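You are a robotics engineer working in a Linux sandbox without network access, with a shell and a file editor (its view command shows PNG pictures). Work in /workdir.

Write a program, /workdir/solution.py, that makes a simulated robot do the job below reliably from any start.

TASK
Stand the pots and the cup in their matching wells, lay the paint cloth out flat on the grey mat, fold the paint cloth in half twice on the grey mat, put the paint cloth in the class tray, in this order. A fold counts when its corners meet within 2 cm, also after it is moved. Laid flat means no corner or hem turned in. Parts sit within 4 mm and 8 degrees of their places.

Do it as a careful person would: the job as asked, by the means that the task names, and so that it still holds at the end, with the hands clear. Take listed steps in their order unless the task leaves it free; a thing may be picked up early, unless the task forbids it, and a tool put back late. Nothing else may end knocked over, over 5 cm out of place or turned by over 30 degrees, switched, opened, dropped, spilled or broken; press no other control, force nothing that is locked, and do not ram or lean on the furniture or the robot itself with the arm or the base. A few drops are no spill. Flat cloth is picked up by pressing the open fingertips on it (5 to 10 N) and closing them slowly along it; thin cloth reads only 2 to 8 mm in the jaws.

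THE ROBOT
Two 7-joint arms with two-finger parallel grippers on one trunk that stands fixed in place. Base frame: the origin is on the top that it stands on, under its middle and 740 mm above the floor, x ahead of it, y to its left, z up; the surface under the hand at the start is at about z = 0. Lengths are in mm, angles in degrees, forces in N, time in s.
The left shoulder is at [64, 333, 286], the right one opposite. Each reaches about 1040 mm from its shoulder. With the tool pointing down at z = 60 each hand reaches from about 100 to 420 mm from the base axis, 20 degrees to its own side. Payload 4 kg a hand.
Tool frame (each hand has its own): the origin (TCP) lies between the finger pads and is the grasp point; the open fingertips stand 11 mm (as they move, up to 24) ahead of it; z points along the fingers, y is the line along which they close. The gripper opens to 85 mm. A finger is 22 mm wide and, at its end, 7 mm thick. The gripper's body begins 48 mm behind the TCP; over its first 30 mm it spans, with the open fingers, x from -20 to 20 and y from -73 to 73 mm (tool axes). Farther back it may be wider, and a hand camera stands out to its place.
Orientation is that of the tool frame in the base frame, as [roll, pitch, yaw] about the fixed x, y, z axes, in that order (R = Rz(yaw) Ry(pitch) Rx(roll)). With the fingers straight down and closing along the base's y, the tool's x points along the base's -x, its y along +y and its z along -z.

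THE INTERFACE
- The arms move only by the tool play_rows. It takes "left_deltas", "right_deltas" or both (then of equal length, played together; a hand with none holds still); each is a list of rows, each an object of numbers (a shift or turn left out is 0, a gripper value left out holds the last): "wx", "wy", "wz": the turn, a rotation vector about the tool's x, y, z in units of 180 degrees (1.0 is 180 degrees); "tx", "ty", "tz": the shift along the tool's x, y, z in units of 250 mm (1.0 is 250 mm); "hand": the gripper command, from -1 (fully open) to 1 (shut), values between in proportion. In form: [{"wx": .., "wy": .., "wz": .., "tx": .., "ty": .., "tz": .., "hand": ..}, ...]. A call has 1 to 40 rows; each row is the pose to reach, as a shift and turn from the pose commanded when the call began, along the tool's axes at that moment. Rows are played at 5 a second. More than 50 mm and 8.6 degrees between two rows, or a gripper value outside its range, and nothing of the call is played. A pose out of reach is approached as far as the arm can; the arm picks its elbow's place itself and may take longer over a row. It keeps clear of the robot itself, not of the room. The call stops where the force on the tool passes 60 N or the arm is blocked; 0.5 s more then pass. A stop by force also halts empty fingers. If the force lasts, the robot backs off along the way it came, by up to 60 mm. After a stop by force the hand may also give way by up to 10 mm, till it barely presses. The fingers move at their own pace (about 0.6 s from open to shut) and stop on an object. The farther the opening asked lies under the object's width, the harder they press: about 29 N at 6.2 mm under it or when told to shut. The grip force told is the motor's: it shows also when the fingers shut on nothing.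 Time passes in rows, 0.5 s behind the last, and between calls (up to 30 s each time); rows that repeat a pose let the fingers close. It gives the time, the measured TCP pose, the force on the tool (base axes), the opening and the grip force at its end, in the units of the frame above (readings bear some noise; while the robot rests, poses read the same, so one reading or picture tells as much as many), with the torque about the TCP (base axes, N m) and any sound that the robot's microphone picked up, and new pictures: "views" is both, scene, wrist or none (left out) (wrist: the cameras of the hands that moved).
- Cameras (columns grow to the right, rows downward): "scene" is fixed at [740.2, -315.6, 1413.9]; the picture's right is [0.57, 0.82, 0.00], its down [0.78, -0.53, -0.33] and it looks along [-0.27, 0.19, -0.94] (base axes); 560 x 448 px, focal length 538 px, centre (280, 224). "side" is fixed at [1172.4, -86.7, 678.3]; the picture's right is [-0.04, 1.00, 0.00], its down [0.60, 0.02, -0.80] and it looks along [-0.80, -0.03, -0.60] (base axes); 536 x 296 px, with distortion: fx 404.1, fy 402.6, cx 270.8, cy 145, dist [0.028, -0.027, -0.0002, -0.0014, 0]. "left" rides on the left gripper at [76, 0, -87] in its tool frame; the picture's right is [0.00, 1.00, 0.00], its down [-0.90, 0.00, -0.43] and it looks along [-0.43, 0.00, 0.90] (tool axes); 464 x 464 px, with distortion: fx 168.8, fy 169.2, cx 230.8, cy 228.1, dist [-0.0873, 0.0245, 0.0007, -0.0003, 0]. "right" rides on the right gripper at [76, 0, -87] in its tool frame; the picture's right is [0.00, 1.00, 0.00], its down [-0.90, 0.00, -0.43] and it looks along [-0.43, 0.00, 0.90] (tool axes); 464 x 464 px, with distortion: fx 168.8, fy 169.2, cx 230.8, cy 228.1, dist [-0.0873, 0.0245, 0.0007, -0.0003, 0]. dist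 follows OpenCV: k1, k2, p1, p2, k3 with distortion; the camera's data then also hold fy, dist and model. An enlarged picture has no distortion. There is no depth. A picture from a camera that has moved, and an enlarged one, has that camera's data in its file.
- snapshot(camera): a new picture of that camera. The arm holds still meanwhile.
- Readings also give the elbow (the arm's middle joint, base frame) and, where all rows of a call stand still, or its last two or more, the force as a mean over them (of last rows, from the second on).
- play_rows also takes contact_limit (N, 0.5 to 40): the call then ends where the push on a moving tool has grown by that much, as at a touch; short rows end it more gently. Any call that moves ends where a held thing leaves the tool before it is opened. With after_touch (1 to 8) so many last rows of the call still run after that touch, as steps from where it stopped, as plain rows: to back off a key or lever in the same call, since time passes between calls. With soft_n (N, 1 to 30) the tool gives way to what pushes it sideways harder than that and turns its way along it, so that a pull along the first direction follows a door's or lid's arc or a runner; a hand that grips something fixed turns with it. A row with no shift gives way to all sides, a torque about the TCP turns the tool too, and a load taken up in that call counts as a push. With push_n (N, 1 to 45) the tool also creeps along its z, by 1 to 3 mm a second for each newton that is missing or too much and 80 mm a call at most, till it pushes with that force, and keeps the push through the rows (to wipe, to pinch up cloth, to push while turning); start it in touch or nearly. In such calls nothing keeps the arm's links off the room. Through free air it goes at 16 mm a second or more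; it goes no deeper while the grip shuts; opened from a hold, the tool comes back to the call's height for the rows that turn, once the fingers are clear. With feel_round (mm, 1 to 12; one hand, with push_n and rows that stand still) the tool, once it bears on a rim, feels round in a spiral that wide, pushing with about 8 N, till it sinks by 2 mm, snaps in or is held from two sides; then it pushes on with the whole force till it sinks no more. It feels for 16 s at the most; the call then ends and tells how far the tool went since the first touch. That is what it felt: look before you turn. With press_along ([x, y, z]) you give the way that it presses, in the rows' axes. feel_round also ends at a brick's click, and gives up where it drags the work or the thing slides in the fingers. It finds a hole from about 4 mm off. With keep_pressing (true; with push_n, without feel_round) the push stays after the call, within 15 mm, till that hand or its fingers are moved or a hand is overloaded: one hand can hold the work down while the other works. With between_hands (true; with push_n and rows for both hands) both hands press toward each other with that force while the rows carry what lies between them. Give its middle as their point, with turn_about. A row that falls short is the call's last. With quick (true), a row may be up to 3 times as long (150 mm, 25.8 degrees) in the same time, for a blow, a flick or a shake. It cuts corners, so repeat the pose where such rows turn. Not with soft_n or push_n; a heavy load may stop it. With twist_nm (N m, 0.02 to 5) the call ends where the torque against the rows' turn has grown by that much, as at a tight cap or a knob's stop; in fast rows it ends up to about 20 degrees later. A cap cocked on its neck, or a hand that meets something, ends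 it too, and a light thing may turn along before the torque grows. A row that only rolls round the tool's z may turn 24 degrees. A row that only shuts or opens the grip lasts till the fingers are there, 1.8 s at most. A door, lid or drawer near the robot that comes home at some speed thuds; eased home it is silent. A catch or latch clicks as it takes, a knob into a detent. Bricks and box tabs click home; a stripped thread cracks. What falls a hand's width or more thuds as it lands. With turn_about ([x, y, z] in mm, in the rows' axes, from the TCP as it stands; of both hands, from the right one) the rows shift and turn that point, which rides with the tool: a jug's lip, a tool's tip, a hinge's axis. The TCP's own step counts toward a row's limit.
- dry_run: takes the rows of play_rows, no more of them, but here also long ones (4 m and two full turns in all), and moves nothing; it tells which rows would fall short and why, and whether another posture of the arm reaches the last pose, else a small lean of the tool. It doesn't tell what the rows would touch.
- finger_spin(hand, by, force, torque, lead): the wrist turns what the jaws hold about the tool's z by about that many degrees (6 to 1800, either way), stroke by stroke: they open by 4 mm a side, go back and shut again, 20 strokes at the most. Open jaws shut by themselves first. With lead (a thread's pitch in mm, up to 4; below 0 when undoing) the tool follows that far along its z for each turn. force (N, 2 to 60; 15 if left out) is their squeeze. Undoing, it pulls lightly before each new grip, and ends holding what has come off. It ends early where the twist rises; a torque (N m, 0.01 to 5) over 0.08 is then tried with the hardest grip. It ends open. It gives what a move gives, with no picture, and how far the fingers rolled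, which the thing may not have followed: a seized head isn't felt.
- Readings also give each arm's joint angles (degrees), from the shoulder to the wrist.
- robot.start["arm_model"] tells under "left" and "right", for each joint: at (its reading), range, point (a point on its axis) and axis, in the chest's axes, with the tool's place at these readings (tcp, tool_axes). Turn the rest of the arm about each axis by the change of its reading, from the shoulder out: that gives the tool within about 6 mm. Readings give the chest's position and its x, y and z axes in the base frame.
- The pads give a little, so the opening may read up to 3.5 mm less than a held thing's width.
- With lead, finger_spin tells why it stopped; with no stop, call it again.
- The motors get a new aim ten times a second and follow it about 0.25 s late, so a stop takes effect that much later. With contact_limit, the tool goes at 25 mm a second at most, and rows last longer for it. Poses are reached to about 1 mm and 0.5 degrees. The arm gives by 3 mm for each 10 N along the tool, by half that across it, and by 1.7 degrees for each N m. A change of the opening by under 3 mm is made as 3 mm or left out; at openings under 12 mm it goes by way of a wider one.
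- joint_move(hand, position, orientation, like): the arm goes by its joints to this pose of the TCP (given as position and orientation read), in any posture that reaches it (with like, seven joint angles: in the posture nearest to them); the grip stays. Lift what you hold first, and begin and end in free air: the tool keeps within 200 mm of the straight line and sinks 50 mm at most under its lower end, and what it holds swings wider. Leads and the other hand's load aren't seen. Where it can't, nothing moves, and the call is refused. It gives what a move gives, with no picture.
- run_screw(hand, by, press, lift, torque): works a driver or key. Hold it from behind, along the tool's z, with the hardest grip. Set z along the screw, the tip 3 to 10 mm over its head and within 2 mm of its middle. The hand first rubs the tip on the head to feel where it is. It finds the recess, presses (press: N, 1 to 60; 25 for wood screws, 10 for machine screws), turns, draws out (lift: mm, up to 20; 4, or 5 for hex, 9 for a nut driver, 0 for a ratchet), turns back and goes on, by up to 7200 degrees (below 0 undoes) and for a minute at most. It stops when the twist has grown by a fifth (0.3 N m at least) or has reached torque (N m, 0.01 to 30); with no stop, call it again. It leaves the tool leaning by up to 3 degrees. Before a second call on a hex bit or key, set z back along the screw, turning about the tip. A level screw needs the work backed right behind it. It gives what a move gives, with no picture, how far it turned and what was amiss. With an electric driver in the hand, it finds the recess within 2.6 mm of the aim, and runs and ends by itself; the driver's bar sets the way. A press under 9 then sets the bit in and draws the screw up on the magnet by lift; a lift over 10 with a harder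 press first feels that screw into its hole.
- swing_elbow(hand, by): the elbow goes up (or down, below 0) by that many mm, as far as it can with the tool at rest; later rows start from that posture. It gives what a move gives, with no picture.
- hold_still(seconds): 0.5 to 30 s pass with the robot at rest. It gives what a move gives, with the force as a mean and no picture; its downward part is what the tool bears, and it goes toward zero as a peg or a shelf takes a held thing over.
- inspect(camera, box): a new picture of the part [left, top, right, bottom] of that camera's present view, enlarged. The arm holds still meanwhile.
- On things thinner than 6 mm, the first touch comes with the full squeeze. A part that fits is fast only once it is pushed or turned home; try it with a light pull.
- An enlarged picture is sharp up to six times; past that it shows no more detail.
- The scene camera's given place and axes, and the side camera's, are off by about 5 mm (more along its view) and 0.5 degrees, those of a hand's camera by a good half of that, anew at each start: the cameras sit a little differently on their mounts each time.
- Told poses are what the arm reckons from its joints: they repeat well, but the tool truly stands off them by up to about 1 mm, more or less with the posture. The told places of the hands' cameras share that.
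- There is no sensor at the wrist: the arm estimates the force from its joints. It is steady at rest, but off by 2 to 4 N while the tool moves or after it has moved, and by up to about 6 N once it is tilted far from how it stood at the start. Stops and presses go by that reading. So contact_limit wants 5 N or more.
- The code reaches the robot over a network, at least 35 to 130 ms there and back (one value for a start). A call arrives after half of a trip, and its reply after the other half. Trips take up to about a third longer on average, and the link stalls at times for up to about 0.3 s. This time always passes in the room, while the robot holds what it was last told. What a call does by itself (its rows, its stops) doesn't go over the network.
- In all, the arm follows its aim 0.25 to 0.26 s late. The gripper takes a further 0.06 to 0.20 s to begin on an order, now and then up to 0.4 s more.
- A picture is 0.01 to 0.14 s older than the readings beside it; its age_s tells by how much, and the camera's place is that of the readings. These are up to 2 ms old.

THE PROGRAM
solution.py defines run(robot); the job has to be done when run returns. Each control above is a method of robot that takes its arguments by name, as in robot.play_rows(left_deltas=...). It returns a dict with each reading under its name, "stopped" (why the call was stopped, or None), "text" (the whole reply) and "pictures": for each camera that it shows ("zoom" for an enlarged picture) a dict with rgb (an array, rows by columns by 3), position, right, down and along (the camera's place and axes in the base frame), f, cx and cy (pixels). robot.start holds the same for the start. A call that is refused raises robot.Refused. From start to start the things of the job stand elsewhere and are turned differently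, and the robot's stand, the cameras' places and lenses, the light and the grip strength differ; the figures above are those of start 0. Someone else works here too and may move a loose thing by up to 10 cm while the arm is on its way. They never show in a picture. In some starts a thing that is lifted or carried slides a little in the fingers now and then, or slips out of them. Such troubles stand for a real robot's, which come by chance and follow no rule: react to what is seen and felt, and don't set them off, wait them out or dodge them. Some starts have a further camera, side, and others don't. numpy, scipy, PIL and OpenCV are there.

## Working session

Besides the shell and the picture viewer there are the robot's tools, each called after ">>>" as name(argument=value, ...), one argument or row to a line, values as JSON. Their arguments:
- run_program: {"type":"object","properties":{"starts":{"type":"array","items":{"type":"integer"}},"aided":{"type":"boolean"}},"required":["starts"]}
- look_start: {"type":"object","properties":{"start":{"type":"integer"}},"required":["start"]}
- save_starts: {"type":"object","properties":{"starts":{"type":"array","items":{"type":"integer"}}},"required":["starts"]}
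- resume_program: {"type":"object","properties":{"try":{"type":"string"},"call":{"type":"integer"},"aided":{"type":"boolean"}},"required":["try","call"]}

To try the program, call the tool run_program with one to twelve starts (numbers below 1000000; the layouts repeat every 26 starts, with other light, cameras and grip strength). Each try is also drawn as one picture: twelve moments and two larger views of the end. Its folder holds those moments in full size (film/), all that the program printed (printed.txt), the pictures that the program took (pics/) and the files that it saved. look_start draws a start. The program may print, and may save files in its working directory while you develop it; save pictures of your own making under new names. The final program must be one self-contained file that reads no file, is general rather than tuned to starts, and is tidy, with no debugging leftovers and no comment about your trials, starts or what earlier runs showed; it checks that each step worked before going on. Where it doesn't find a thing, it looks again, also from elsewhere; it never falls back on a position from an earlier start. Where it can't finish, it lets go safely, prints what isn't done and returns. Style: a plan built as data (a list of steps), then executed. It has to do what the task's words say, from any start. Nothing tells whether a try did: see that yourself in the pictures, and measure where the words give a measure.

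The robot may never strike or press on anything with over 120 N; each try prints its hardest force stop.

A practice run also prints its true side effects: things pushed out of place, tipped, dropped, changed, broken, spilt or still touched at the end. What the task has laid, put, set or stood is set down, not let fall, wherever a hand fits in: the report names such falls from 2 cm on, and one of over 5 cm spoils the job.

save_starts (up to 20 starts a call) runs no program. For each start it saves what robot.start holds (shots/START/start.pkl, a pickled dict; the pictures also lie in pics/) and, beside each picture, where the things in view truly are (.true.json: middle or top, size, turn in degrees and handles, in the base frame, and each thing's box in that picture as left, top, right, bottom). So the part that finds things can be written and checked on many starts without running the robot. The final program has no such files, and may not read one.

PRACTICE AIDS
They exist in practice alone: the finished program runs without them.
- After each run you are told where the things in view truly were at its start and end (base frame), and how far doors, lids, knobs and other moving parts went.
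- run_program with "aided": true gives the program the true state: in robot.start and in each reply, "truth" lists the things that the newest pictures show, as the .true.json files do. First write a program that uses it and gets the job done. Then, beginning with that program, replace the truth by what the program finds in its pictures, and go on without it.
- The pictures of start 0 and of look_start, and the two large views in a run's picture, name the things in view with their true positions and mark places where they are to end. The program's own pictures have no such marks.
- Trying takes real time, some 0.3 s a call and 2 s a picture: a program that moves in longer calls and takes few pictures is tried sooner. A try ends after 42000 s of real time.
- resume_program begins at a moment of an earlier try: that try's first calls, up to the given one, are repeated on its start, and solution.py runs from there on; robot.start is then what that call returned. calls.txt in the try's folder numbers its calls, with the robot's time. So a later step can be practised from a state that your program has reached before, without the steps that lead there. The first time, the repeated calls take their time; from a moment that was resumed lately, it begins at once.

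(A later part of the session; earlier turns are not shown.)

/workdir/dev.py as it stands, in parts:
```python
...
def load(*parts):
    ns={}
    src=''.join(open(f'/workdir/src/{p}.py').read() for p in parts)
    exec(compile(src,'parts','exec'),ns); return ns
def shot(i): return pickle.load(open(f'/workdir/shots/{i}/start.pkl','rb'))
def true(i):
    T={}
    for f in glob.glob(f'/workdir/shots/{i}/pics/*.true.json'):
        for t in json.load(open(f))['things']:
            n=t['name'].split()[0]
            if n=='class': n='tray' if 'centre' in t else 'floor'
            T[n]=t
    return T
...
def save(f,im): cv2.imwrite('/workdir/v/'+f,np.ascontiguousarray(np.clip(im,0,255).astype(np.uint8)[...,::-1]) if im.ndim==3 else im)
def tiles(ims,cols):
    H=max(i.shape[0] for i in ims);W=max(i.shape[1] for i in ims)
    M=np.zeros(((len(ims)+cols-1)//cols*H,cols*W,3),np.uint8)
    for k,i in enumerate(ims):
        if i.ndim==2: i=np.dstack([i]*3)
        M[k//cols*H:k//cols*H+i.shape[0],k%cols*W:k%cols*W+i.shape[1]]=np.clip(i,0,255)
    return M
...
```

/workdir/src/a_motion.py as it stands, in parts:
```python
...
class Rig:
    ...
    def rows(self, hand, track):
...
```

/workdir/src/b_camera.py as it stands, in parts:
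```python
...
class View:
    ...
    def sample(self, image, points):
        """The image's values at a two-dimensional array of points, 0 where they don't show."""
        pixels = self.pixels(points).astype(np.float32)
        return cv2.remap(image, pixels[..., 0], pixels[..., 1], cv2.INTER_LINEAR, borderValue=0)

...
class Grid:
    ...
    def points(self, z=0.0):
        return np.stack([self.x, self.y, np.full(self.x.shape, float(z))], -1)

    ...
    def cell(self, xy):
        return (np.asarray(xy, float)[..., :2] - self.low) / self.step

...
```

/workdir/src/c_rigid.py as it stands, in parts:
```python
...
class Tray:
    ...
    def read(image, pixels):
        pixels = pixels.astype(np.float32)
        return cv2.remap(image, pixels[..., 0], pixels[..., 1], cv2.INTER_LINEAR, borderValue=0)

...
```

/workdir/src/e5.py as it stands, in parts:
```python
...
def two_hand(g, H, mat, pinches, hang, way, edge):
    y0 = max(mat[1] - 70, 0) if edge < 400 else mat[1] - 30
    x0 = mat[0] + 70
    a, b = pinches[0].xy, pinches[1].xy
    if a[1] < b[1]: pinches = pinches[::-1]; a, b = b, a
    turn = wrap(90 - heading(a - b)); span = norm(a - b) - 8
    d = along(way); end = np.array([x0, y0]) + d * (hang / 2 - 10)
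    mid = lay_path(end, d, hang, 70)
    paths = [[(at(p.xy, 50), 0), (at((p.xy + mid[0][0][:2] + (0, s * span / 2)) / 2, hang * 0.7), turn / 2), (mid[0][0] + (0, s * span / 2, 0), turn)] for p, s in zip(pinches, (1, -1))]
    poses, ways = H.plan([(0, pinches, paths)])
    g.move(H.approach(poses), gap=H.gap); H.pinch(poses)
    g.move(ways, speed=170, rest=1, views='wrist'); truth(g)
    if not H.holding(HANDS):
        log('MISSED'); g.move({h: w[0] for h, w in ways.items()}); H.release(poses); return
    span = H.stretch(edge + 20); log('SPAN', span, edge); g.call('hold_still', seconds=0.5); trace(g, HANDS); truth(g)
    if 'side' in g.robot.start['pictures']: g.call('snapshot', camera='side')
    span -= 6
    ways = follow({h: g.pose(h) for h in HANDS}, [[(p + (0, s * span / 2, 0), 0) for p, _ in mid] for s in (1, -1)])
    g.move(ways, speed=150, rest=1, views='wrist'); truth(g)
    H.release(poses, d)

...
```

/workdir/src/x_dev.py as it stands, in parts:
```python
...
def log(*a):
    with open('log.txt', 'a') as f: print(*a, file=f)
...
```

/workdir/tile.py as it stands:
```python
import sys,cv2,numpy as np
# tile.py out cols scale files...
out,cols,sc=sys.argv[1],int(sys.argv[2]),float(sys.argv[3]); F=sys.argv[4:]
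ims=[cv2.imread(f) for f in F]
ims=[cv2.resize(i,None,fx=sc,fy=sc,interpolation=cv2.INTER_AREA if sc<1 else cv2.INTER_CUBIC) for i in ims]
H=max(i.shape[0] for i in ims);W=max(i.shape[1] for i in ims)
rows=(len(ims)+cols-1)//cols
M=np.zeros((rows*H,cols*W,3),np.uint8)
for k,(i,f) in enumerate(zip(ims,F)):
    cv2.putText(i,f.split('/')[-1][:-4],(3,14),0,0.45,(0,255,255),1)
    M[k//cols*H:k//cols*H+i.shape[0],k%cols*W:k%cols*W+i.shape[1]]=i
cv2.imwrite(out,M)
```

```bash
cd /workdir && cat > cl.sh <<'EOF'
#!/bin/sh
# cl.sh RUN_startS : short cloth log
sed "s/'centre'/c/; s/'own_corners'/C/; s/'size': \[[^]]*\], //; s/'turn': [-0-9.]*, //; s/\.0\([],]\)/\1/g; s/, /,/g; s/ q\[[^]]*\]//g" runs/$1/log.txt | grep -v 'dry: every' | cut -c1-${2:-170}
EOF
chmod +x cl.sh && ./cl.sh 009_start10
```

```text
/workdir/runs/009_start10
inset 12
  TRUE cloth {c: [210,-327,22],'top_z': 72,C: [[234,-326,1],[135,-421,1],[302,-382,1],[250,-173,2]],'lies_open': 0.3}
  plan 71 {'right': (165,[17,-5])}
     . t=7.0 R21 l:[399.2,540.1,329.9] F[0,0,0] g29.9 r:[250.4,-198.7,95.5] F[0,1,-1] g29.9 
     . t=8.2 R25 r:[251.2,-199.1,38] F[-2,1,-3] g29.9 
     . t=9.5 R35 r:[251.2,-199,27.1] F[-1,0,6] g29.9 
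     . t=12.1 R61 r:[251.5,-199.2,27.5] F[-1,1,4] g2.0 
     . t=16.3 R114 r:[399.7,-131.5,470.7] F[0,0,-3] g2.0 
     . t=21.3 R179 r:[398.4,356.6,30] F[0,1,1] g2.0 
     . t=23.6 R199 r:[399,354.9,88.8] F[1,1,-2] g44.9 
     . t=26.3 R207 l:[400.1,540.2,329.9] F[-2,1,-1] g85.2 r:[358.1,134.9,362.1] F[-1,0,-3] g84.8 right left
LOOK kite
  TRUE cloth {c: [412,149,11],'top_z': 38,C: [[387,180,1],[470,26,1],[430,12,3],[411,370,1]],'lies_open': 0.41}
  plan 4 {'left': (190,[-0,-0]),'right': (190,[-0,-0])}
     . t=29.9 R218 l:[415.2,345.2,93.4] F[-1,1,1] g29.9 r:[467.2,52.6,94] F[-1,2,-4] g30.4 
     . t=31.1 R224 l:[415.7,344.3,35.3] F[0,2,2] g29.9 r:[464.7,51.1,35.1] F[-2,1,-2] g30.4 
     . t=32.4 R235 l:[415.5,344.2,25.2] F[-2,2,10] g30.4 r:[466,52.5,25.8] F[-3,0,4] g30.4 
     . t=35.5 R268 l:[416.7,343.4,26.2] F[0,0,10] g2.4 r:[466.3,53,26.3] F[-2,1,2] g2.0 
     . t=38.4 R299 l:[624,334.1,270.2] F[-1,2,1] g2.4 r:[623.6,45.1,269] F[0,0,-1] g2.0 right left
  TRUE cloth {c: [615,156,186],'top_z': 259,C: [[560,260,35],[661,25,140],[563,30,123],[626,350,240]],'lies_open': 0.26}
     . t=40.5 R318 l:[624.1,357.7,270.5] F[1,-1,1] g2.4 r:[622.1,20.9,269.1] F[-2,4,-2] g2.0 
       ! stopped in row 7 (left hand): the force on the tool changed by as much as was asked; the commanded pose now lies on the row's line,as far along as the tool got
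SPAN 335.148031361152 426.0701700396552
     . t=41.5 R328 l:[624.6,357.5,270.6] F[0,-1,2] g2.4 r:[622.9,21.2,269.7] F[-2,4,-2] g2.0 
  TRUE cloth {c: [611,152,204],'top_z': 259,C: [[600,260,67],[660,-3,140],[583,49,124],[627,373,240]],'lies_open': 0.26}
     . t=45.7 R373 l:[325.6,358,29.1] F[2,-2,3] g2.4 r:[326.7,26.9,29.7] F[0,2,2] g2.0 right left
  TRUE cloth {c: [346,161,7],'top_z': 29,C: [[438,308,1],[418,6,4],[422,60,9],[325,374,1]],'lies_open': 0.41}
     . t=48.9 R413 l:[312.4,359.2,88.7] F[-1,1,-2] g45.6 r:[312,25.3,88.6] F[-1,1,-1] g44.9 
     . t=51.4 R424 l:[400,540.1,329.8] F[-1,1,0] g85.2 r:[359.6,137,361.7] F[1,1,-4] g84.8 right left
LOOK triangle
  TRUE cloth {c: [340,149,10],'top_z': 39,C: [[432,306,1],[392,-59,1],[419,52,2],[337,364,1]],'lies_open': 0.47}
  plan 8 {'left': (264,[-0,-0]),'right': (264,[-0,-0])}
     . t=55.5 R438 l:[416.7,284.7,93.8] F[-1,1,1] g29.9 r:[382.2,-35,94.1] F[-1,0,-1] g30.4 
     . t=56.6 R446 l:[418,285.8,35.3] F[0,2,3] g29.9 r:[383.2,-35.8,34.9] F[-1,1,-4] g30.4 
     . t=57.9 R469 l:[418,285.5,24.9] F[-1,0,7] g30.4 r:[382.5,-35.2,24.6] F[-1,0,3] g30.8 
     . t=61.4 R553 l:[417.9,285.2,25.6] F[-2,1,8] g2.4 r:[382.9,-34.7,25.6] F[-2,1,2] g2.0 
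     . t=64.8 R628 l:[648.9,307.5,320.8] F[0,1,0] g2.4 r:[645.7,-11.6,319.3] F[0,0,-2] g1.5 right left
  TRUE cloth {c: [644,141,171],'top_z': 306,C: [[649,324,305],[658,-26,292],[624,-48,40],[624,336,57]],'lies_open': 0.16}
     . t=66.6 R656 l:[648.7,323.4,320] F[-1,-1,-2] g2.4 r:[644.2,-27.1,319.1] F[0,5,-1] g1.5 
       ! stopped in row 5 (right hand): the force on the tool changed by as much as was asked; the commanded pose now lies on the row's line,as far along as the tool got
SPAN 347.8298053934373 340.0
     . t=67.6 R670 l:[648.8,323.3,320] F[-1,-1,-2] g2.4 r:[644.7,-27.3,319.3] F[0,5,-1] g1.5 
  TRUE cloth {c: [646,146,175],'top_z': 306,C: [[649,340,305],[676,-24,285],[652,-40,31],[631,347,56]],'lies_open': 0.09}
     . t=72.1 R743 l:[305.5,321.2,28.5] F[1,1,1] g2.4 r:[300.3,-22.1,29.4] F[0,2,-1] g1.5 right left
  TRUE cloth {c: [414,149,2],'top_z': 17,C: [[302,338,14],[330,-17,4],[563,-37,7],[531,354,1]],'lies_open': 0.9}
     . t=74.3 R771 l:[291.5,321.7,87.8] F[0,2,0] g45.2 r:[286.5,-21.3,89.9] F[0,0,-3] g45.6 
     . t=77.6 R789 l:[401.5,539.1,330.3] F[-1,0,1] g85.2 r:[377.1,108.8,361.1] F[-1,1,0] g85.2 right left
LOOK flat1
  TRUE cloth {c: [414,149,2],'top_z': 20,C: [[293,336,19],[292,-42,15],[562,-37,7],[533,353,1]],'lies_open': 0.96}
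  plan 6 {'left': (94,[-0,0]),'right': (274,[0,-0])}
     . t=81.7 R803 l:[524,335.8,95.4] F[0,4,1] g29.6 r:[548.7,-22.3,93.4] F[0,1,-2] g29.9 
     . t=82.9 R808 l:[522,336.4,34.1] F[0,1,1] g29.6 r:[548.4,-22.1,35.7] F[-1,0,-1] g29.9 
     . t=84.2 R822 l:[522.8,336.2,25] F[-1,2,5] g29.9 r:[549.8,-21,25] F[0,-1,2] g30.4 
     . t=96.4 R992 l:[522.7,335.4,26] F[-2,2,6] g8.0 r:[548.9,-19.5,25.5] F[0,1,2] g3.2 
     . t=100.2 R1049 l:[209.3,326.2,318.8] F[-1,2,0] g2.0 r:[210.3,-23.1,319.9] F[-2,1,-4] g2.0 right left
  TRUE cloth {c: [207,144,177],'top_z': 306,C: [[182,333,37],[207,-38,66],[211,-31,304],[222,313,281]],'lies_open': 0.14}
     . t=101.7 R1069 l:[209.2,334,318.9] F[-1,-3,2] g2.0 r:[211,-30.4,320] F[0,4,-4] g2.0 
       ! stopped in row 3 (left hand): the force on the tool changed by as much as was asked; the commanded pose now lies on the row's line,as far along as the tool got
SPAN 364.3649624750558 350.0
     . t=102.8 R1086 l:[209.1,334,318.9] F[-1,-3,2] g2.0 r:[211,-30.4,320] F[0,4,-4] g2.0 
  TRUE cloth {c: [210,144,180],'top_z': 308,C: [[192,332,37],[189,-33,65],[211,-38,304],[224,320,282]],'lies_open': 0.09}
     . t=107.1 R1155 l:[560.7,329.4,29.7] F[-2,1,1] g2.0 r:[558.5,-29.6,27.4] F[-1,1,0] g2.0 right left
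  TRUE cloth {c: [446,142,3],'top_z': 18,C: [[301,334,1],[331,-49,12],[559,-38,11],[546,311,1]],'lies_open': 0.93}
     . t=109.5 R1174 l:[574.9,329.9,90.9] F[-1,1,1] g45.2 r:[572.3,-30.1,87.4] F[-1,0,-2] g44.9 
     . t=113.0 R1185 l:[401.1,540.5,329.7] F[0,2,0] g85.2 r:[374.5,108.5,362] F[0,1,-1] g84.8 right left
LOOK flat2
  TRUE cloth {c: [446,141,2],'top_z': 16,C: [[303,334,1],[331,-49,12],[577,-47,7],[545,304,1]],'lies_open': 0.94}
  plan 81 {'right': (353,[-6,1]),'left': (173,[6,-1])}
     . t=120.4 R1207 l:[530.6,292.4,96.3] F[-1,1,0] g30.4 r:[313.4,321,96.8] F[-1,1,-1] g30.4 
     . t=121.5 R1213 r:[315.8,319.3,35.5] F[-1,2,-1] g30.4 l:[529.9,294.6,36] F[-1,2,2] g30.4 
     . t=122.8 R1228 r:[314.4,321.4,25.9] F[0,1,4] g30.4 l:[530.9,293.4,25.4] F[-2,2,6] g30.4 
     . t=131.0 R1350 r:[315.5,321,26.3] F[0,0,4] g4.4 l:[530.8,292.6,26] F[-2,1,8] g2.0 
     . t=132.8 R1375 r:[318.8,265,115.5] F[0,0,0] g2.0 l:[534.8,242.4,109.9] F[-2,3,-1] g2.0 right left
  TRUE cloth {c: [454,141,23],'top_z': 111,C: [[307,266,89],[329,-32,12],[595,-30,7],[567,246,80]],'lies_open': 0.77}
     . t=137.3 R1431 r:[344.1,-48.5,30.4] F[2,1,0] g2.0 l:[562.6,-47.4,30] F[-3,2,2] g2.0 right left
  TRUE cloth {c: [471,18,6],'top_z': 29,C: [[332,-47,3],[331,-27,12],[596,-47,1],[598,-30,6]],'lies_open': 0.43}
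     . t=139.5 R1452 r:[345.6,-62.8,89.9] F[0,2,-2] g45.2 l:[563.8,-60.9,90.1] F[-1,1,0] g45.2 
     . t=143.8 R1465 l:[400.9,540.3,330.2] F[0,0,0] g85.2 r:[397.9,82.6,362.3] F[0,2,-2] g85.2 right left
LOOK fold1
  TRUE cloth {c: [472,21,5],'top_z': 33,C: [[348,-27,33],[332,-23,12],[599,-45,1],[594,-22,4]],'lies_open': 0.45}
  plan 82 {'right': (88,[-1,-18]),'left': (268,[1,18])}
     . t=149.5 R1480 l:[356.8,137.8,95.4] F[-1,3,2] g29.6 r:[353.8,-17,97.2] F[0,2,-2] g30.4 
     . t=150.7 R1486 r:[351.9,-16.2,38.2] F[1,0,-2] g30.4 l:[357,138.4,39.1] F[-1,3,2] g29.6 
     . t=152.0 R1498 r:[351.9,-15.6,27] F[0,1,2] g30.4 l:[357.3,137.7,25.8] F[-1,1,2] g29.6 
     . t=155.6 R1546 r:[353.1,-16.4,27.7] F[-1,1,4] g2.0 l:[358.2,138,26.1] F[1,3,2] g0.0 
     . t=156.9 R1566 r:[389,-17.4,84.8] F[-2,0,-2] g2.0 l:[395,135.9,85] F[-1,2,1] g0.0 right left
  TRUE cloth {c: [471,19,12],'top_z': 94,C: [[389,-31,93],[328,-24,11],[593,-47,1],[589,-23,4]],'lies_open': 0.43}
     . t=160.3 R1606 r:[597,-23.5,32.3] F[-1,2,0] g2.0 l:[601.8,127.7,30] F[-1,2,2] g0.0 right left
  TRUE cloth {c: [521,11,9],'top_z': 40,C: [[597,-37,40],[368,-37,3],[594,-46,1],[589,-22,3]],'lies_open': 0.3}
     . t=163.0 R1630 r:[611,-23.7,91.8] F[1,2,-2] g44.9 l:[615.8,127.4,90.5] F[0,2,-1] g44.9 
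     . t=167.4 R1642 l:[398.8,540.7,328.7] F[-1,0,1] g84.8 r:[414.2,-28.2,363] F[0,1,-2] g84.8 right left
LOOK fold2
  TRUE cloth {c: [518,11,8],'top_z': 33,C: [[619,-77,7],[361,-34,7],[594,-47,1],[586,-24,5]],'lies_open': 0.31}
```

```bash
cd /workdir && cd runs/009_start10/pics && ls *.png | tr '\n' ' ' && python3 ../../../tile.py /workdir/v/a.png 5 0.7 $(ls *_right.png *_side.png *zoom.png| sort | tail -n +3)
```

```text
000_left.png 000_right.png 000_scene.png 000_side.png 012_left.png 012_right.png 020_left.png 020_right.png 024_side.png 025_left.png 025_right.png 028_left.png 028_right.png 036_left.png 036_right.png 040_side.png 041_left.png 041_right.png 044_left.png 044_right.png 046_zoom.png 054_left.png 054_right.png 058_side.png 059_left.png 059_right.png 062_left.png 062_right.png 064_zoom.png 072_left.png 072_right.png 073_left.png 073_right.png 076_left.png 076_right.png 077_zoom.png 084_left.png 084_right.png 085_left.png 085_right.png 088_left.png 088_right.png 089_zoom.png 
```

View /workdir/v/a.png

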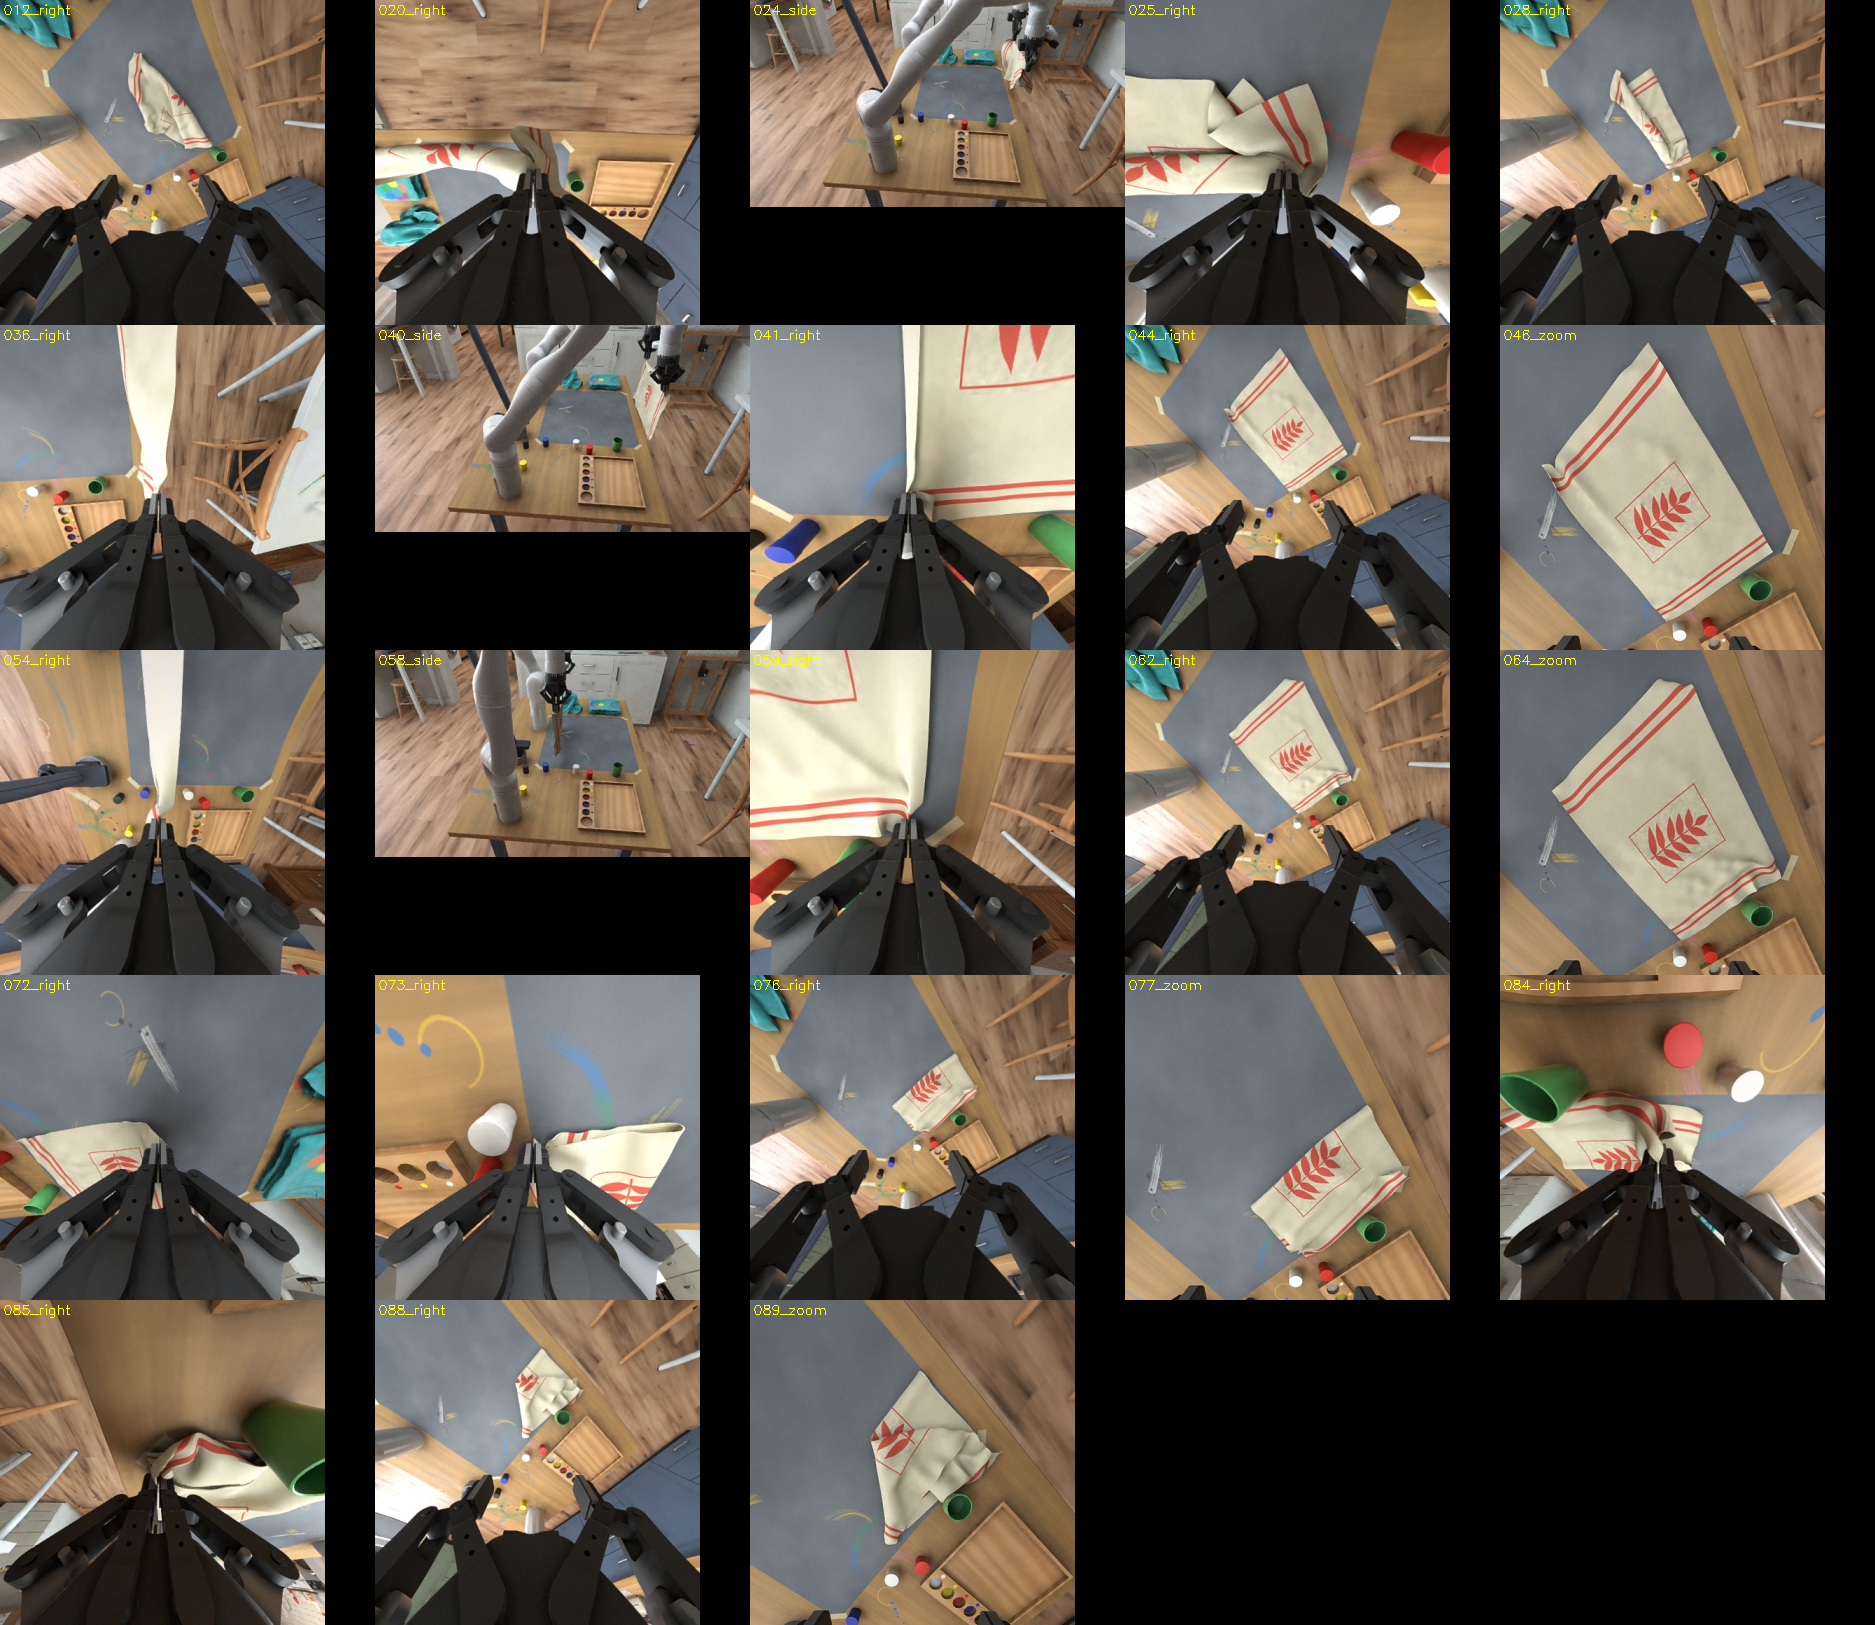

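```bash
cd /workdir && for s in 0 22 25 13 2; do echo == $s; ./cl.sh 009_start$s 150 | grep -A1 'LOOK\|SPAN\|MISS\|Error\|reach' | grep -v '^--\|^     \.' | sed "s/  TRUE cloth {c: \[[^]]*\],//"; done; cat > looks.py <<'EOF'
import sys,glob,os,re,json,numpy as np,cv2,dev
ns=dev.load('a_motion','b_camera')
run=sys.argv[1]; rows=[]
for d in sorted(glob.glob(f'runs/{run}_start*'),key=lambda d:int(d.split('start')[1])):
    if len(sys.argv)>2 and d.split('start')[1] not in sys.argv[2:]: continue
    ims=[]
    for f in sorted(glob.glob(d+'/pics/*_right.png'))[1:]:
        P=dev.pic(f)
        if abs(P['position'][2]-450)>6 or P['along'][2]>-0.8: continue
        v=ns['View'](P); c=np.array(P['position'][:2]); G=ns['Grid'](c-260,c+260,2.0)
        im=v.sample(v.rgb,G.points(2)).astype(np.uint8)[::-1,::-1].copy(); cv2.putText(im,d.split('start')[1]+':'+os.path.basename(f)[:3],(3,14),0,0.45,(255,255,0),1); ims.append(im)
    rows.append(ims)
n=max(map(len,rows)); z=np.zeros_like(rows[0][0])
dev.save('a.png',dev.tiles([i for r in rows for i in r+[z]*(n-len(r))],n))
EOF
python3 looks.py 009
```

```text
== 0
LOOK kite
'top_z': 38,C: [[424,17,9],[410,-166,1],[464,-96,9],[452,275,1]],'lies_open': 0.47}
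MISSED
LOOK triangle
'top_z': 39,C: [[401,13,17],[398,-175,1],[447,-111,9],[455,264,10]],'lies_open': 0.49}
MISSED
LOOK flat1
'top_z': 41,C: [[573,258,1],[527,136,1],[607,136,2],[445,262,31]],'lies_open': 0.29}
SPAN 220.8666878274059 350.0
LOOK flat2
'top_z': 46,C: [[561,156,1],[589,-81,1],[677,2,5],[435,129,14]],'lies_open': 0.25}
LOOK fold1
'top_z': 99,C: [[553,38,1],[574,-83,1],[688,-34,6],[516,19,1]],'lies_open': 0.18}
LOOK fold2
'top_z': 83,C: [[578,60,1],[600,-75,1],[705,-52,1],[537,11,2]],'lies_open': 0.19}
== 22
LOOK kite
'top_z': 27,C: [[287,-55,1],[473,-207,4],[509,-177,2],[405,186,1]],'lies_open': 0.56}
SPAN 443.3173396053612 426.0701700396552
LOOK triangle
'top_z': 24,C: [[452,74,1],[302,-242,1],[525,-91,1],[319,216,2]],'lies_open': 0.6}
MISSED
LOOK flat1
'top_z': 47,C: [[530,153,1],[438,-87,1],[572,-30,7],[325,222,19]],'lies_open': 0.43}
MISSED
LOOK flat2
'top_z': 46,C: [[534,151,13],[427,-90,1],[569,-39,6],[332,223,18]],'lies_open': 0.42}
LOOK fold1
'top_z': 61,C: [[543,143,2],[427,-90,1],[569,-41,5],[426,-27,25]],'lies_open': 0.34}
LOOK fold2
'top_z': 61,C: [[536,157,2],[449,-53,1],[557,-25,17],[404,-4,27]],'lies_open': 0.32}
== 25
LOOK kite
'top_z': 33,C: [[314,135,6],[315,-12,1],[280,17,1],[544,247,1]],'lies_open': 0.45}
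SPAN 294.5587910473955 426.0701700396552
LOOK triangle
'top_z': 26,C: [[542,289,1],[522,-81,20],[274,-77,1],[365,239,12]],'lies_open': 0.88}
MISSED
LOOK flat1
'top_z': 33,C: [[533,275,32],[683,75,-39],[446,108,1],[688,230,-45]],'lies_open': 0.39}
MISSED
LOOK flat2
'top_z': 54,C: [[200,144,6],[340,-42,18],[504,152,19],[339,16,1]],'lies_open': 0.34}
LOOK fold1
'top_z': 47,C: [[311,17,1],[540,143,34],[552,177,16],[459,84,1]],'lies_open': 0.24}
LOOK fold2
'top_z': 67,C: [[422,159,2],[600,192,25],[604,212,3],[541,69,14]],'lies_open': 0.19}
== 13
LOOK kite
'top_z': 35,C: [[413,161,1],[500,-87,1],[455,-37,5],[452,299,1]],'lies_open': 0.51}
SPAN 375.4881991919599 426.0701700396552
LOOK triangle
'top_z': 35,C: [[506,223,1],[370,-70,1],[414,58,1],[370,324,3]],'lies_open': 0.39}
MISSED
LOOK flat1
'top_z': 45,C: [[462,200,14],[608,155,1],[507,140,1],[705,246,9]],'lies_open': 0.32}
MISSED
LOOK flat2
'top_z': 39,C: [[226,186,1],[425,115,1],[569,141,1],[310,1,1]],'lies_open': 0.44}
LOOK fold1
'top_z': 57,C: [[192,179,1],[304,177,1],[347,109,1],[314,45,1]],'lies_open': 0.27}
LOOK fold2
'top_z': 52,C: [[135,185,3],[289,210,1],[327,155,1],[252,141,1]],'lies_open': 0.26}
== 2
       ! right hand out of reach,approached as far as the arm can: row 5 (row 5: joint 1 at its end (1 is at the shoulder); short by 27.0 mm and 0.0 d
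       ! right hand out of reach,approached as far as the arm can: row 5 (row 5: joint 1 at its end (1 is at the shoulder); short by 15.0 mm and 0.0 d
       ! right hand out of reach,approached as far as the arm can: row 2 (row 2: joint 1 at its end (1 is at the shoulder); short by 12.0 mm and 7.0 d
LOOK kite
'top_z': 90,C: [[359,-41,10],[489,-88,5],[439,-102,10],[333,-92,41]],'lies_open': 0.22}
TypeError: cannot unpack non-iterable NoneType object
```

View /workdir/v/a.png

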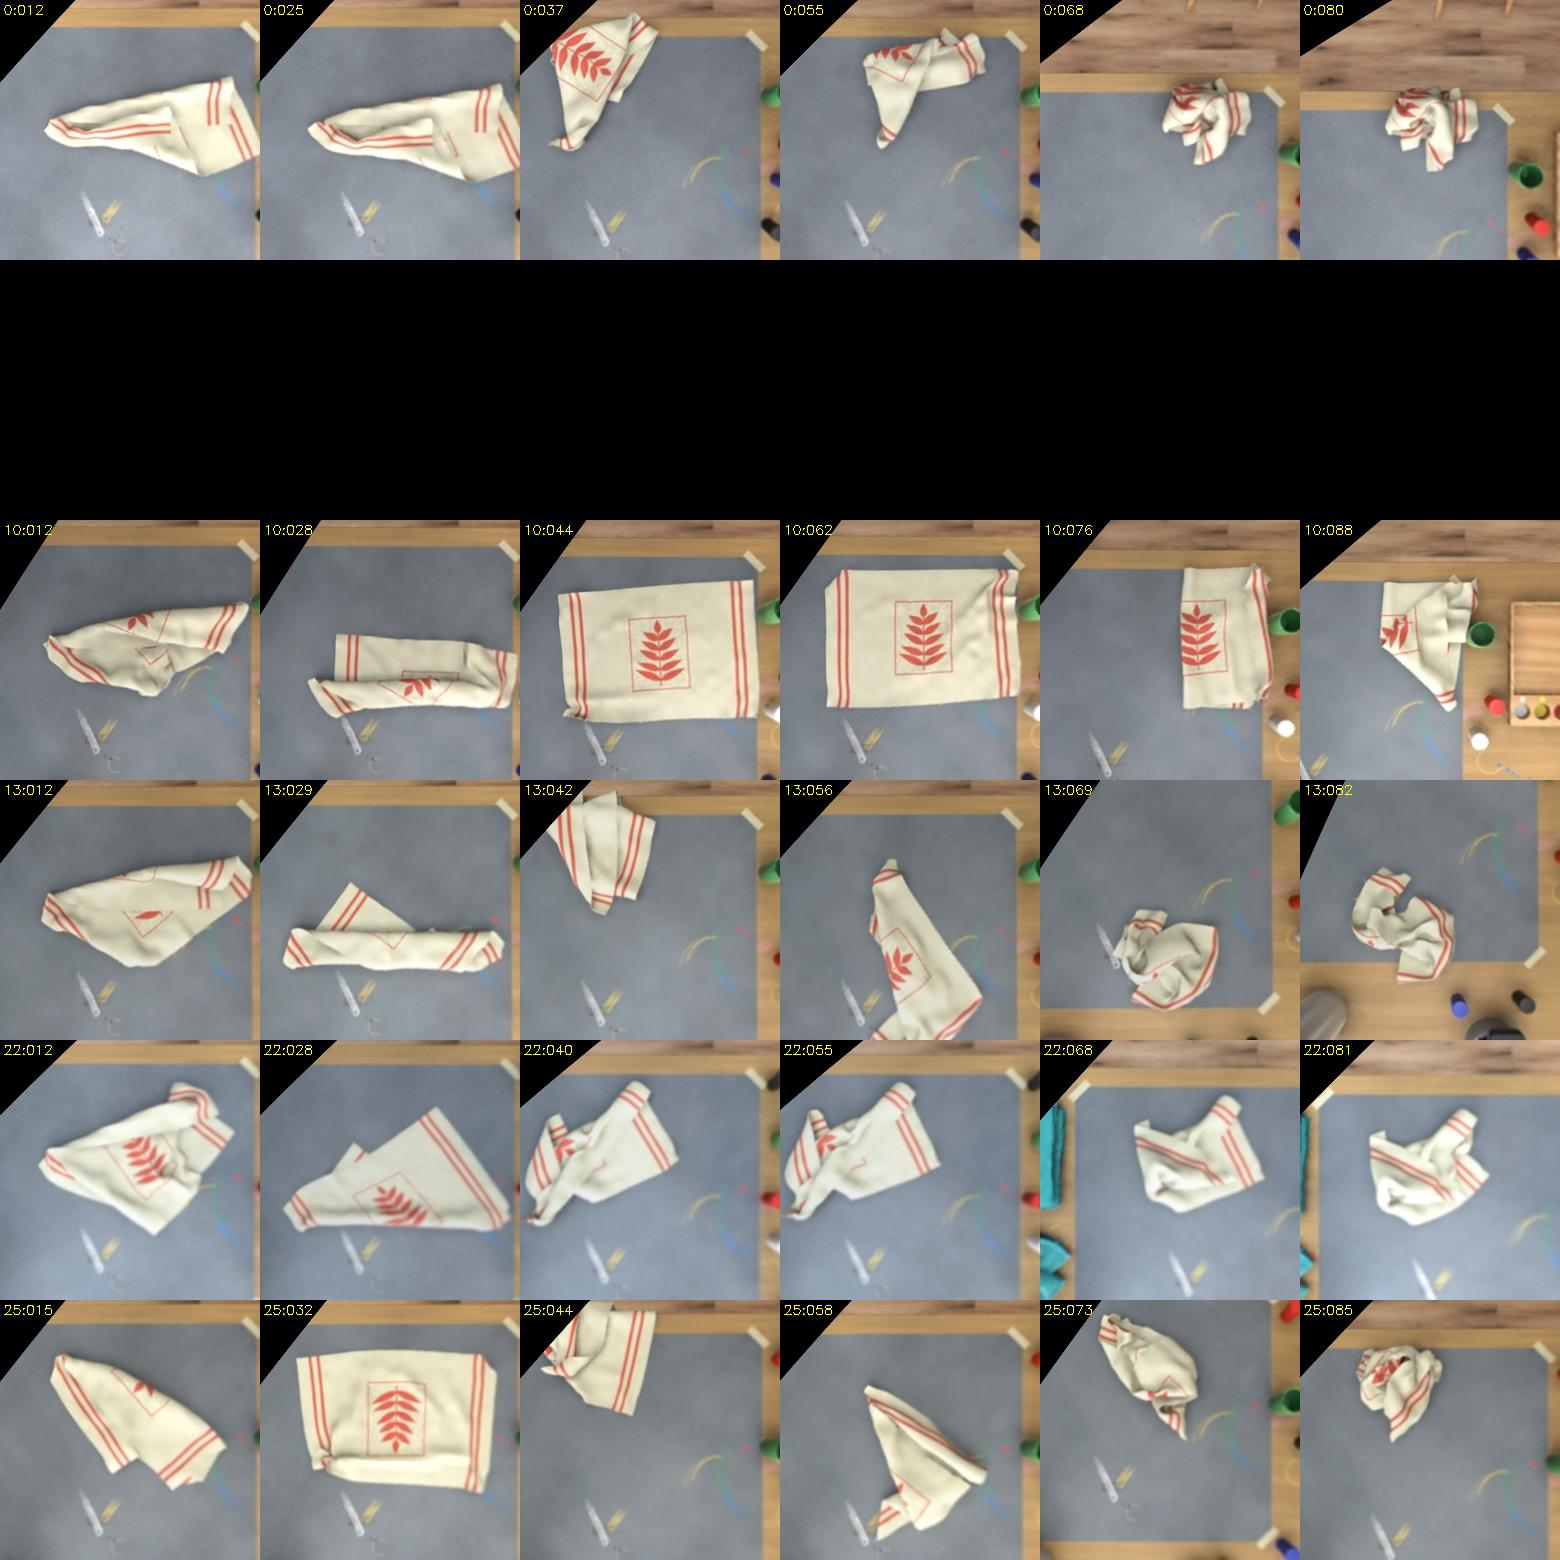

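```bash
cd /workdir && cat > pin.py <<'EOF'
import sys,glob,re,numpy as np
for d in sorted(glob.glob(f'runs/{sys.argv[1]}_start*'),key=lambda d:int(d.split('start')[1])):
    L=open(d+'/log.txt').read().split('\n'); R=[]
    for l in L:
        if l.startswith('     .'):
            t=float(re.search(r't=([\d.]+)',l)[1])
            R.append((t,{m[0]:(np.array(m[1].split(','),float),m[2],float(m[3])) for m in re.findall(r'([lr]):\[(.*?)\] F\[(.*?)\] g([\d.]+)',l)}))
    for k in range(1,len(R)-1):
        o=''
        for h,(p,F,g) in R[k][1].items():
            if h in R[k-1][1] and R[k-1][1][h][2]>20 and g<15 and p[2]<45:
                q=R[k-1][1][h]; nx=R[k+1][1].get(h)
                o+=f"  {h} {p[:2].round()} z{q[0][2]}/{p[2]} F{q[1].split(',')[2]}/{F.split(',')[2]} g{g}->{nx[2] if nx else ''}"
        if o: print(d.split('start')[1],f"t{R[k][0]} dt{R[k][0]-R[k-1][0]:.1f}",o)
EOF
python3 pin.py 009; grep -h '   !' runs/009_start*/log.txt | cut -c8-130 | sed 's/[0-9]\+/N/g' | sort | uniq -c
```

```text
0 t18.7 dt7.8   r [ 285. -286.] z27.0/27.3 F10/9 g3.5->1.5
0 t54.1 dt12.4   l [451. 248.] z25.2/26.1 F6/8 g8.4->0.0  r [ 414. -139.] z24.8/25.5 F6/6 g3.5->2.4
0 t78.6 dt8.3   l [434. 242.] z24.9/26.0 F6/7 g0.9->0.9  r [427. -87.] z25.1/25.0 F7/5 g0.0->0.0
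0 t104.3 dt4.3   l [593. 242.] z28.0/29.6 F7/7 g4.0->3.3  r [552. 137.] z26.8/27.5 F3/4 g1.5->1.5
0 t142.2 dt7.8   r [553. 132.] z27.4/27.5 F7/6 g4.0->2.0  l [449. 109.] z26.9/27.6 F6/6 g5.9->2.4
0 t169.5 dt8.3   r [582.  -5.] z29.1/30.1 F6/6 g4.4->4.0  l [525. 138.] z26.1/26.3 F5/2 g0.0->0.0
2 t11.6 dt2.9   r [ 297. -212.] z26.0/26.8 F12/9 g2.0->2.0
10 t12.1 dt2.6   r [ 252. -199.] z27.1/27.5 F6/4 g2.0->2.0
10 t35.5 dt3.1   l [417. 343.] z25.2/26.2 F10/10 g2.4->2.4  r [466.  53.] z25.8/26.3 F4/2 g2.0->2.0
10 t61.4 dt3.5   l [418. 285.] z24.9/25.6 F7/8 g2.4->2.4  r [383. -35.] z24.6/25.6 F3/2 g2.0->1.5
10 t96.4 dt12.2   l [523. 335.] z25.0/26.0 F5/6 g8.0->2.0  r [549. -20.] z25.0/25.5 F2/2 g3.2->2.0
10 t131.0 dt8.2   r [316. 321.] z25.9/26.3 F4/4 g4.4->2.0  l [531. 293.] z25.4/26.0 F6/8 g2.0->2.0
10 t155.6 dt3.6   r [353. -16.] z27.0/27.7 F2/4 g2.0->2.0  l [358. 138.] z25.8/26.1 F2/2 g0.0->0.0
13 t13.4 dt3.3   r [ 286. -217.] z26.4/26.9 F9/10 g2.4->2.4
13 t42.7 dt7.6   l [456. 272.] z25.3/26.1 F9/11 g1.6->1.6  r [498. -61.] z25.1/25.8 F10/8 g4.1->1.9
13 t73.2 dt7.6   l [477. 212.] z24.6/25.6 F7/9 g1.6->1.6  r [360. -40.] z25.1/25.7 F8/8 g1.1->0.0
13 t102.2 dt8.1   l [684. 260.] z26.9/27.5 F7/6 g1.6->0.0  r [509. 168.] z26.3/26.7 F6/6 g2.4->2.4
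13 t140.3 dt12.5   l [430. 138.] z28.2/29.1 F10/12 g4.3->3.5  r [553. 161.] z25.9/27.0 F3/4 g1.1->0.8
13 t169.8 dt7.6   l [311.  87.] z27.2/28.3 F7/8 g3.2->2.7  r [194.  -6.] z24.7/25.1 F4/4 g0.0->0.0
22 t12.6 dt2.8   r [ 242. -390.] z27.2/28.1 F9/8 g2.0->2.0
22 t39.2 dt3.2   l [411. 160.] z24.9/25.7 F10/8 g2.3->2.3  r [ 471. -182.] z25.4/26.1 F6/5 g2.3->2.3
22 t66.8 dt3.5   l [322. 190.] z25.1/25.9 F11/10 g2.0->2.0  r [503. -79.] z25.3/26.1 F7/6 g0.9->0.0
22 t89.8 dt3.7   l [516. 145.] z26.0/26.7 F8/8 g0.0->0.0  r [434. -70.] z25.9/26.6 F5/5 g0.0->0.0
22 t118.8 dt3.5   r [520. 144.] z26.8/27.7 F5/4 g0.0->0.0  l [344. 204.] z25.6/26.4 F9/12 g2.3->2.3
22 t149.0 dt8.0   l [488. -25.] z27.0/28.4 F6/4 g1.7->1.7  r [334. -56.] z26.2/26.7 F2/6 g0.0->0.0
25 t12.5 dt2.8   r [ 230. -263.] z27.2/27.6 F9/9 g2.0->2.0
25 t42.9 dt7.7   l [527. 226.] z25.4/26.5 F6/6 g3.5->3.1  r [333.   9.] z26.1/26.8 F10/10 g4.3->2.0
25 t72.3 dt7.5   l [530. 267.] z25.0/25.7 F4/4 g3.1->2.7  r [512. -58.] z25.0/25.5 F7/7 g0.0->0.0
25 t118.4 dt26.2   l [668. 233.] z24.2/22.5 F3/-1 g0.0->0.0  r [456. 127.] z24.9/25.5 F6/5 g2.3->2.3
25 t160.4 dt12.6   r [218. 141.] z24.6/25.3 F4/5 g3.1->2.7  l [341. -26.] z26.9/28.2 F7/9 g8.6->2.3
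25 t188.8 dt7.3   l [403.  47.] z28.8/29.2 F7/8 g5.5->3.1  r [487. -78.] z25.9/26.7 F2/1 g0.0->0.0
      3 ! right hand out of reach, approached as far as the arm can: row N (row N: joint N at its end (N is at the shoulder); short
      2 ! stopped in row N (left hand): the arm was blocked (hand on the other arm); the commanded pose is now the measured one
      2 ! stopped in row N (left hand): the force on the tool changed by as much as was asked; the commanded pose now lies on the r
      2 ! stopped in row N (left hand): the held thing left the tool; the commanded pose is now the measured one
      1 ! stopped in row N (right hand): the force on the tool changed by as much as was asked; the commanded pose now lies on the
      3 ! stopped in row N (right hand): the force on the tool changed by as much as was asked; the commanded pose now lies on the 
      2 ! stopped in row N (right hand): the held thing left the tool; the commanded pose is now the measured one
     22 ! stops so far: N
```

```bash
cd /workdir
cat > t9.py <<'EOF'
import numpy as np,cv2,dev
ns=dev.load('a_motion','b_camera'); ims=[]
for i in range(26):
    S=dev.shot(i); T=dev.true(i); C=np.array(T['paint']['own_corners']); c=np.array(T['paint']['centre'][:2])
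    v=ns['View'](S['pictures']['right']); G=ns['Grid'](c-(150,190),c+(150,190),1.5)
    im=v.sample(v.rgb,G.points(5)).astype(np.uint8).copy()
    for k,p in enumerate(C):
        q=G.cell(p); cv2.circle(im,(int(q[1]),int(q[0])),3,(0,0,255),1)
    im=im[::-1,::-1].copy(); cv2.putText(im,str(i),(3,14),0,0.5,(255,255,0),1); ims.append(im)
dev.save('a.png',dev.tiles(ims,6))
EOF
python3 t9.py; python3 -c "
import dev
print(dev.true(0)['paint'])"
```

```text
{'name': 'paint cloth', 'centre': [259.0, -411.0, 21.0], 'corners': [[348.0, -490.0, 1.0], [296.0, -269.0, 1.0], [236.0, -306.0, 1.0], [194.0, -482.0, 47.0]], 'top_z': 82.0, 'own_corners': [[284.0, -421.0, 1.0], [195.0, -478.0, 1.0], [350.0, -474.0, 1.0], [284.0, -260.0, 2.0]], 'lies_open': 0.28, 'box': [-32, 3, 140, 144]}
```

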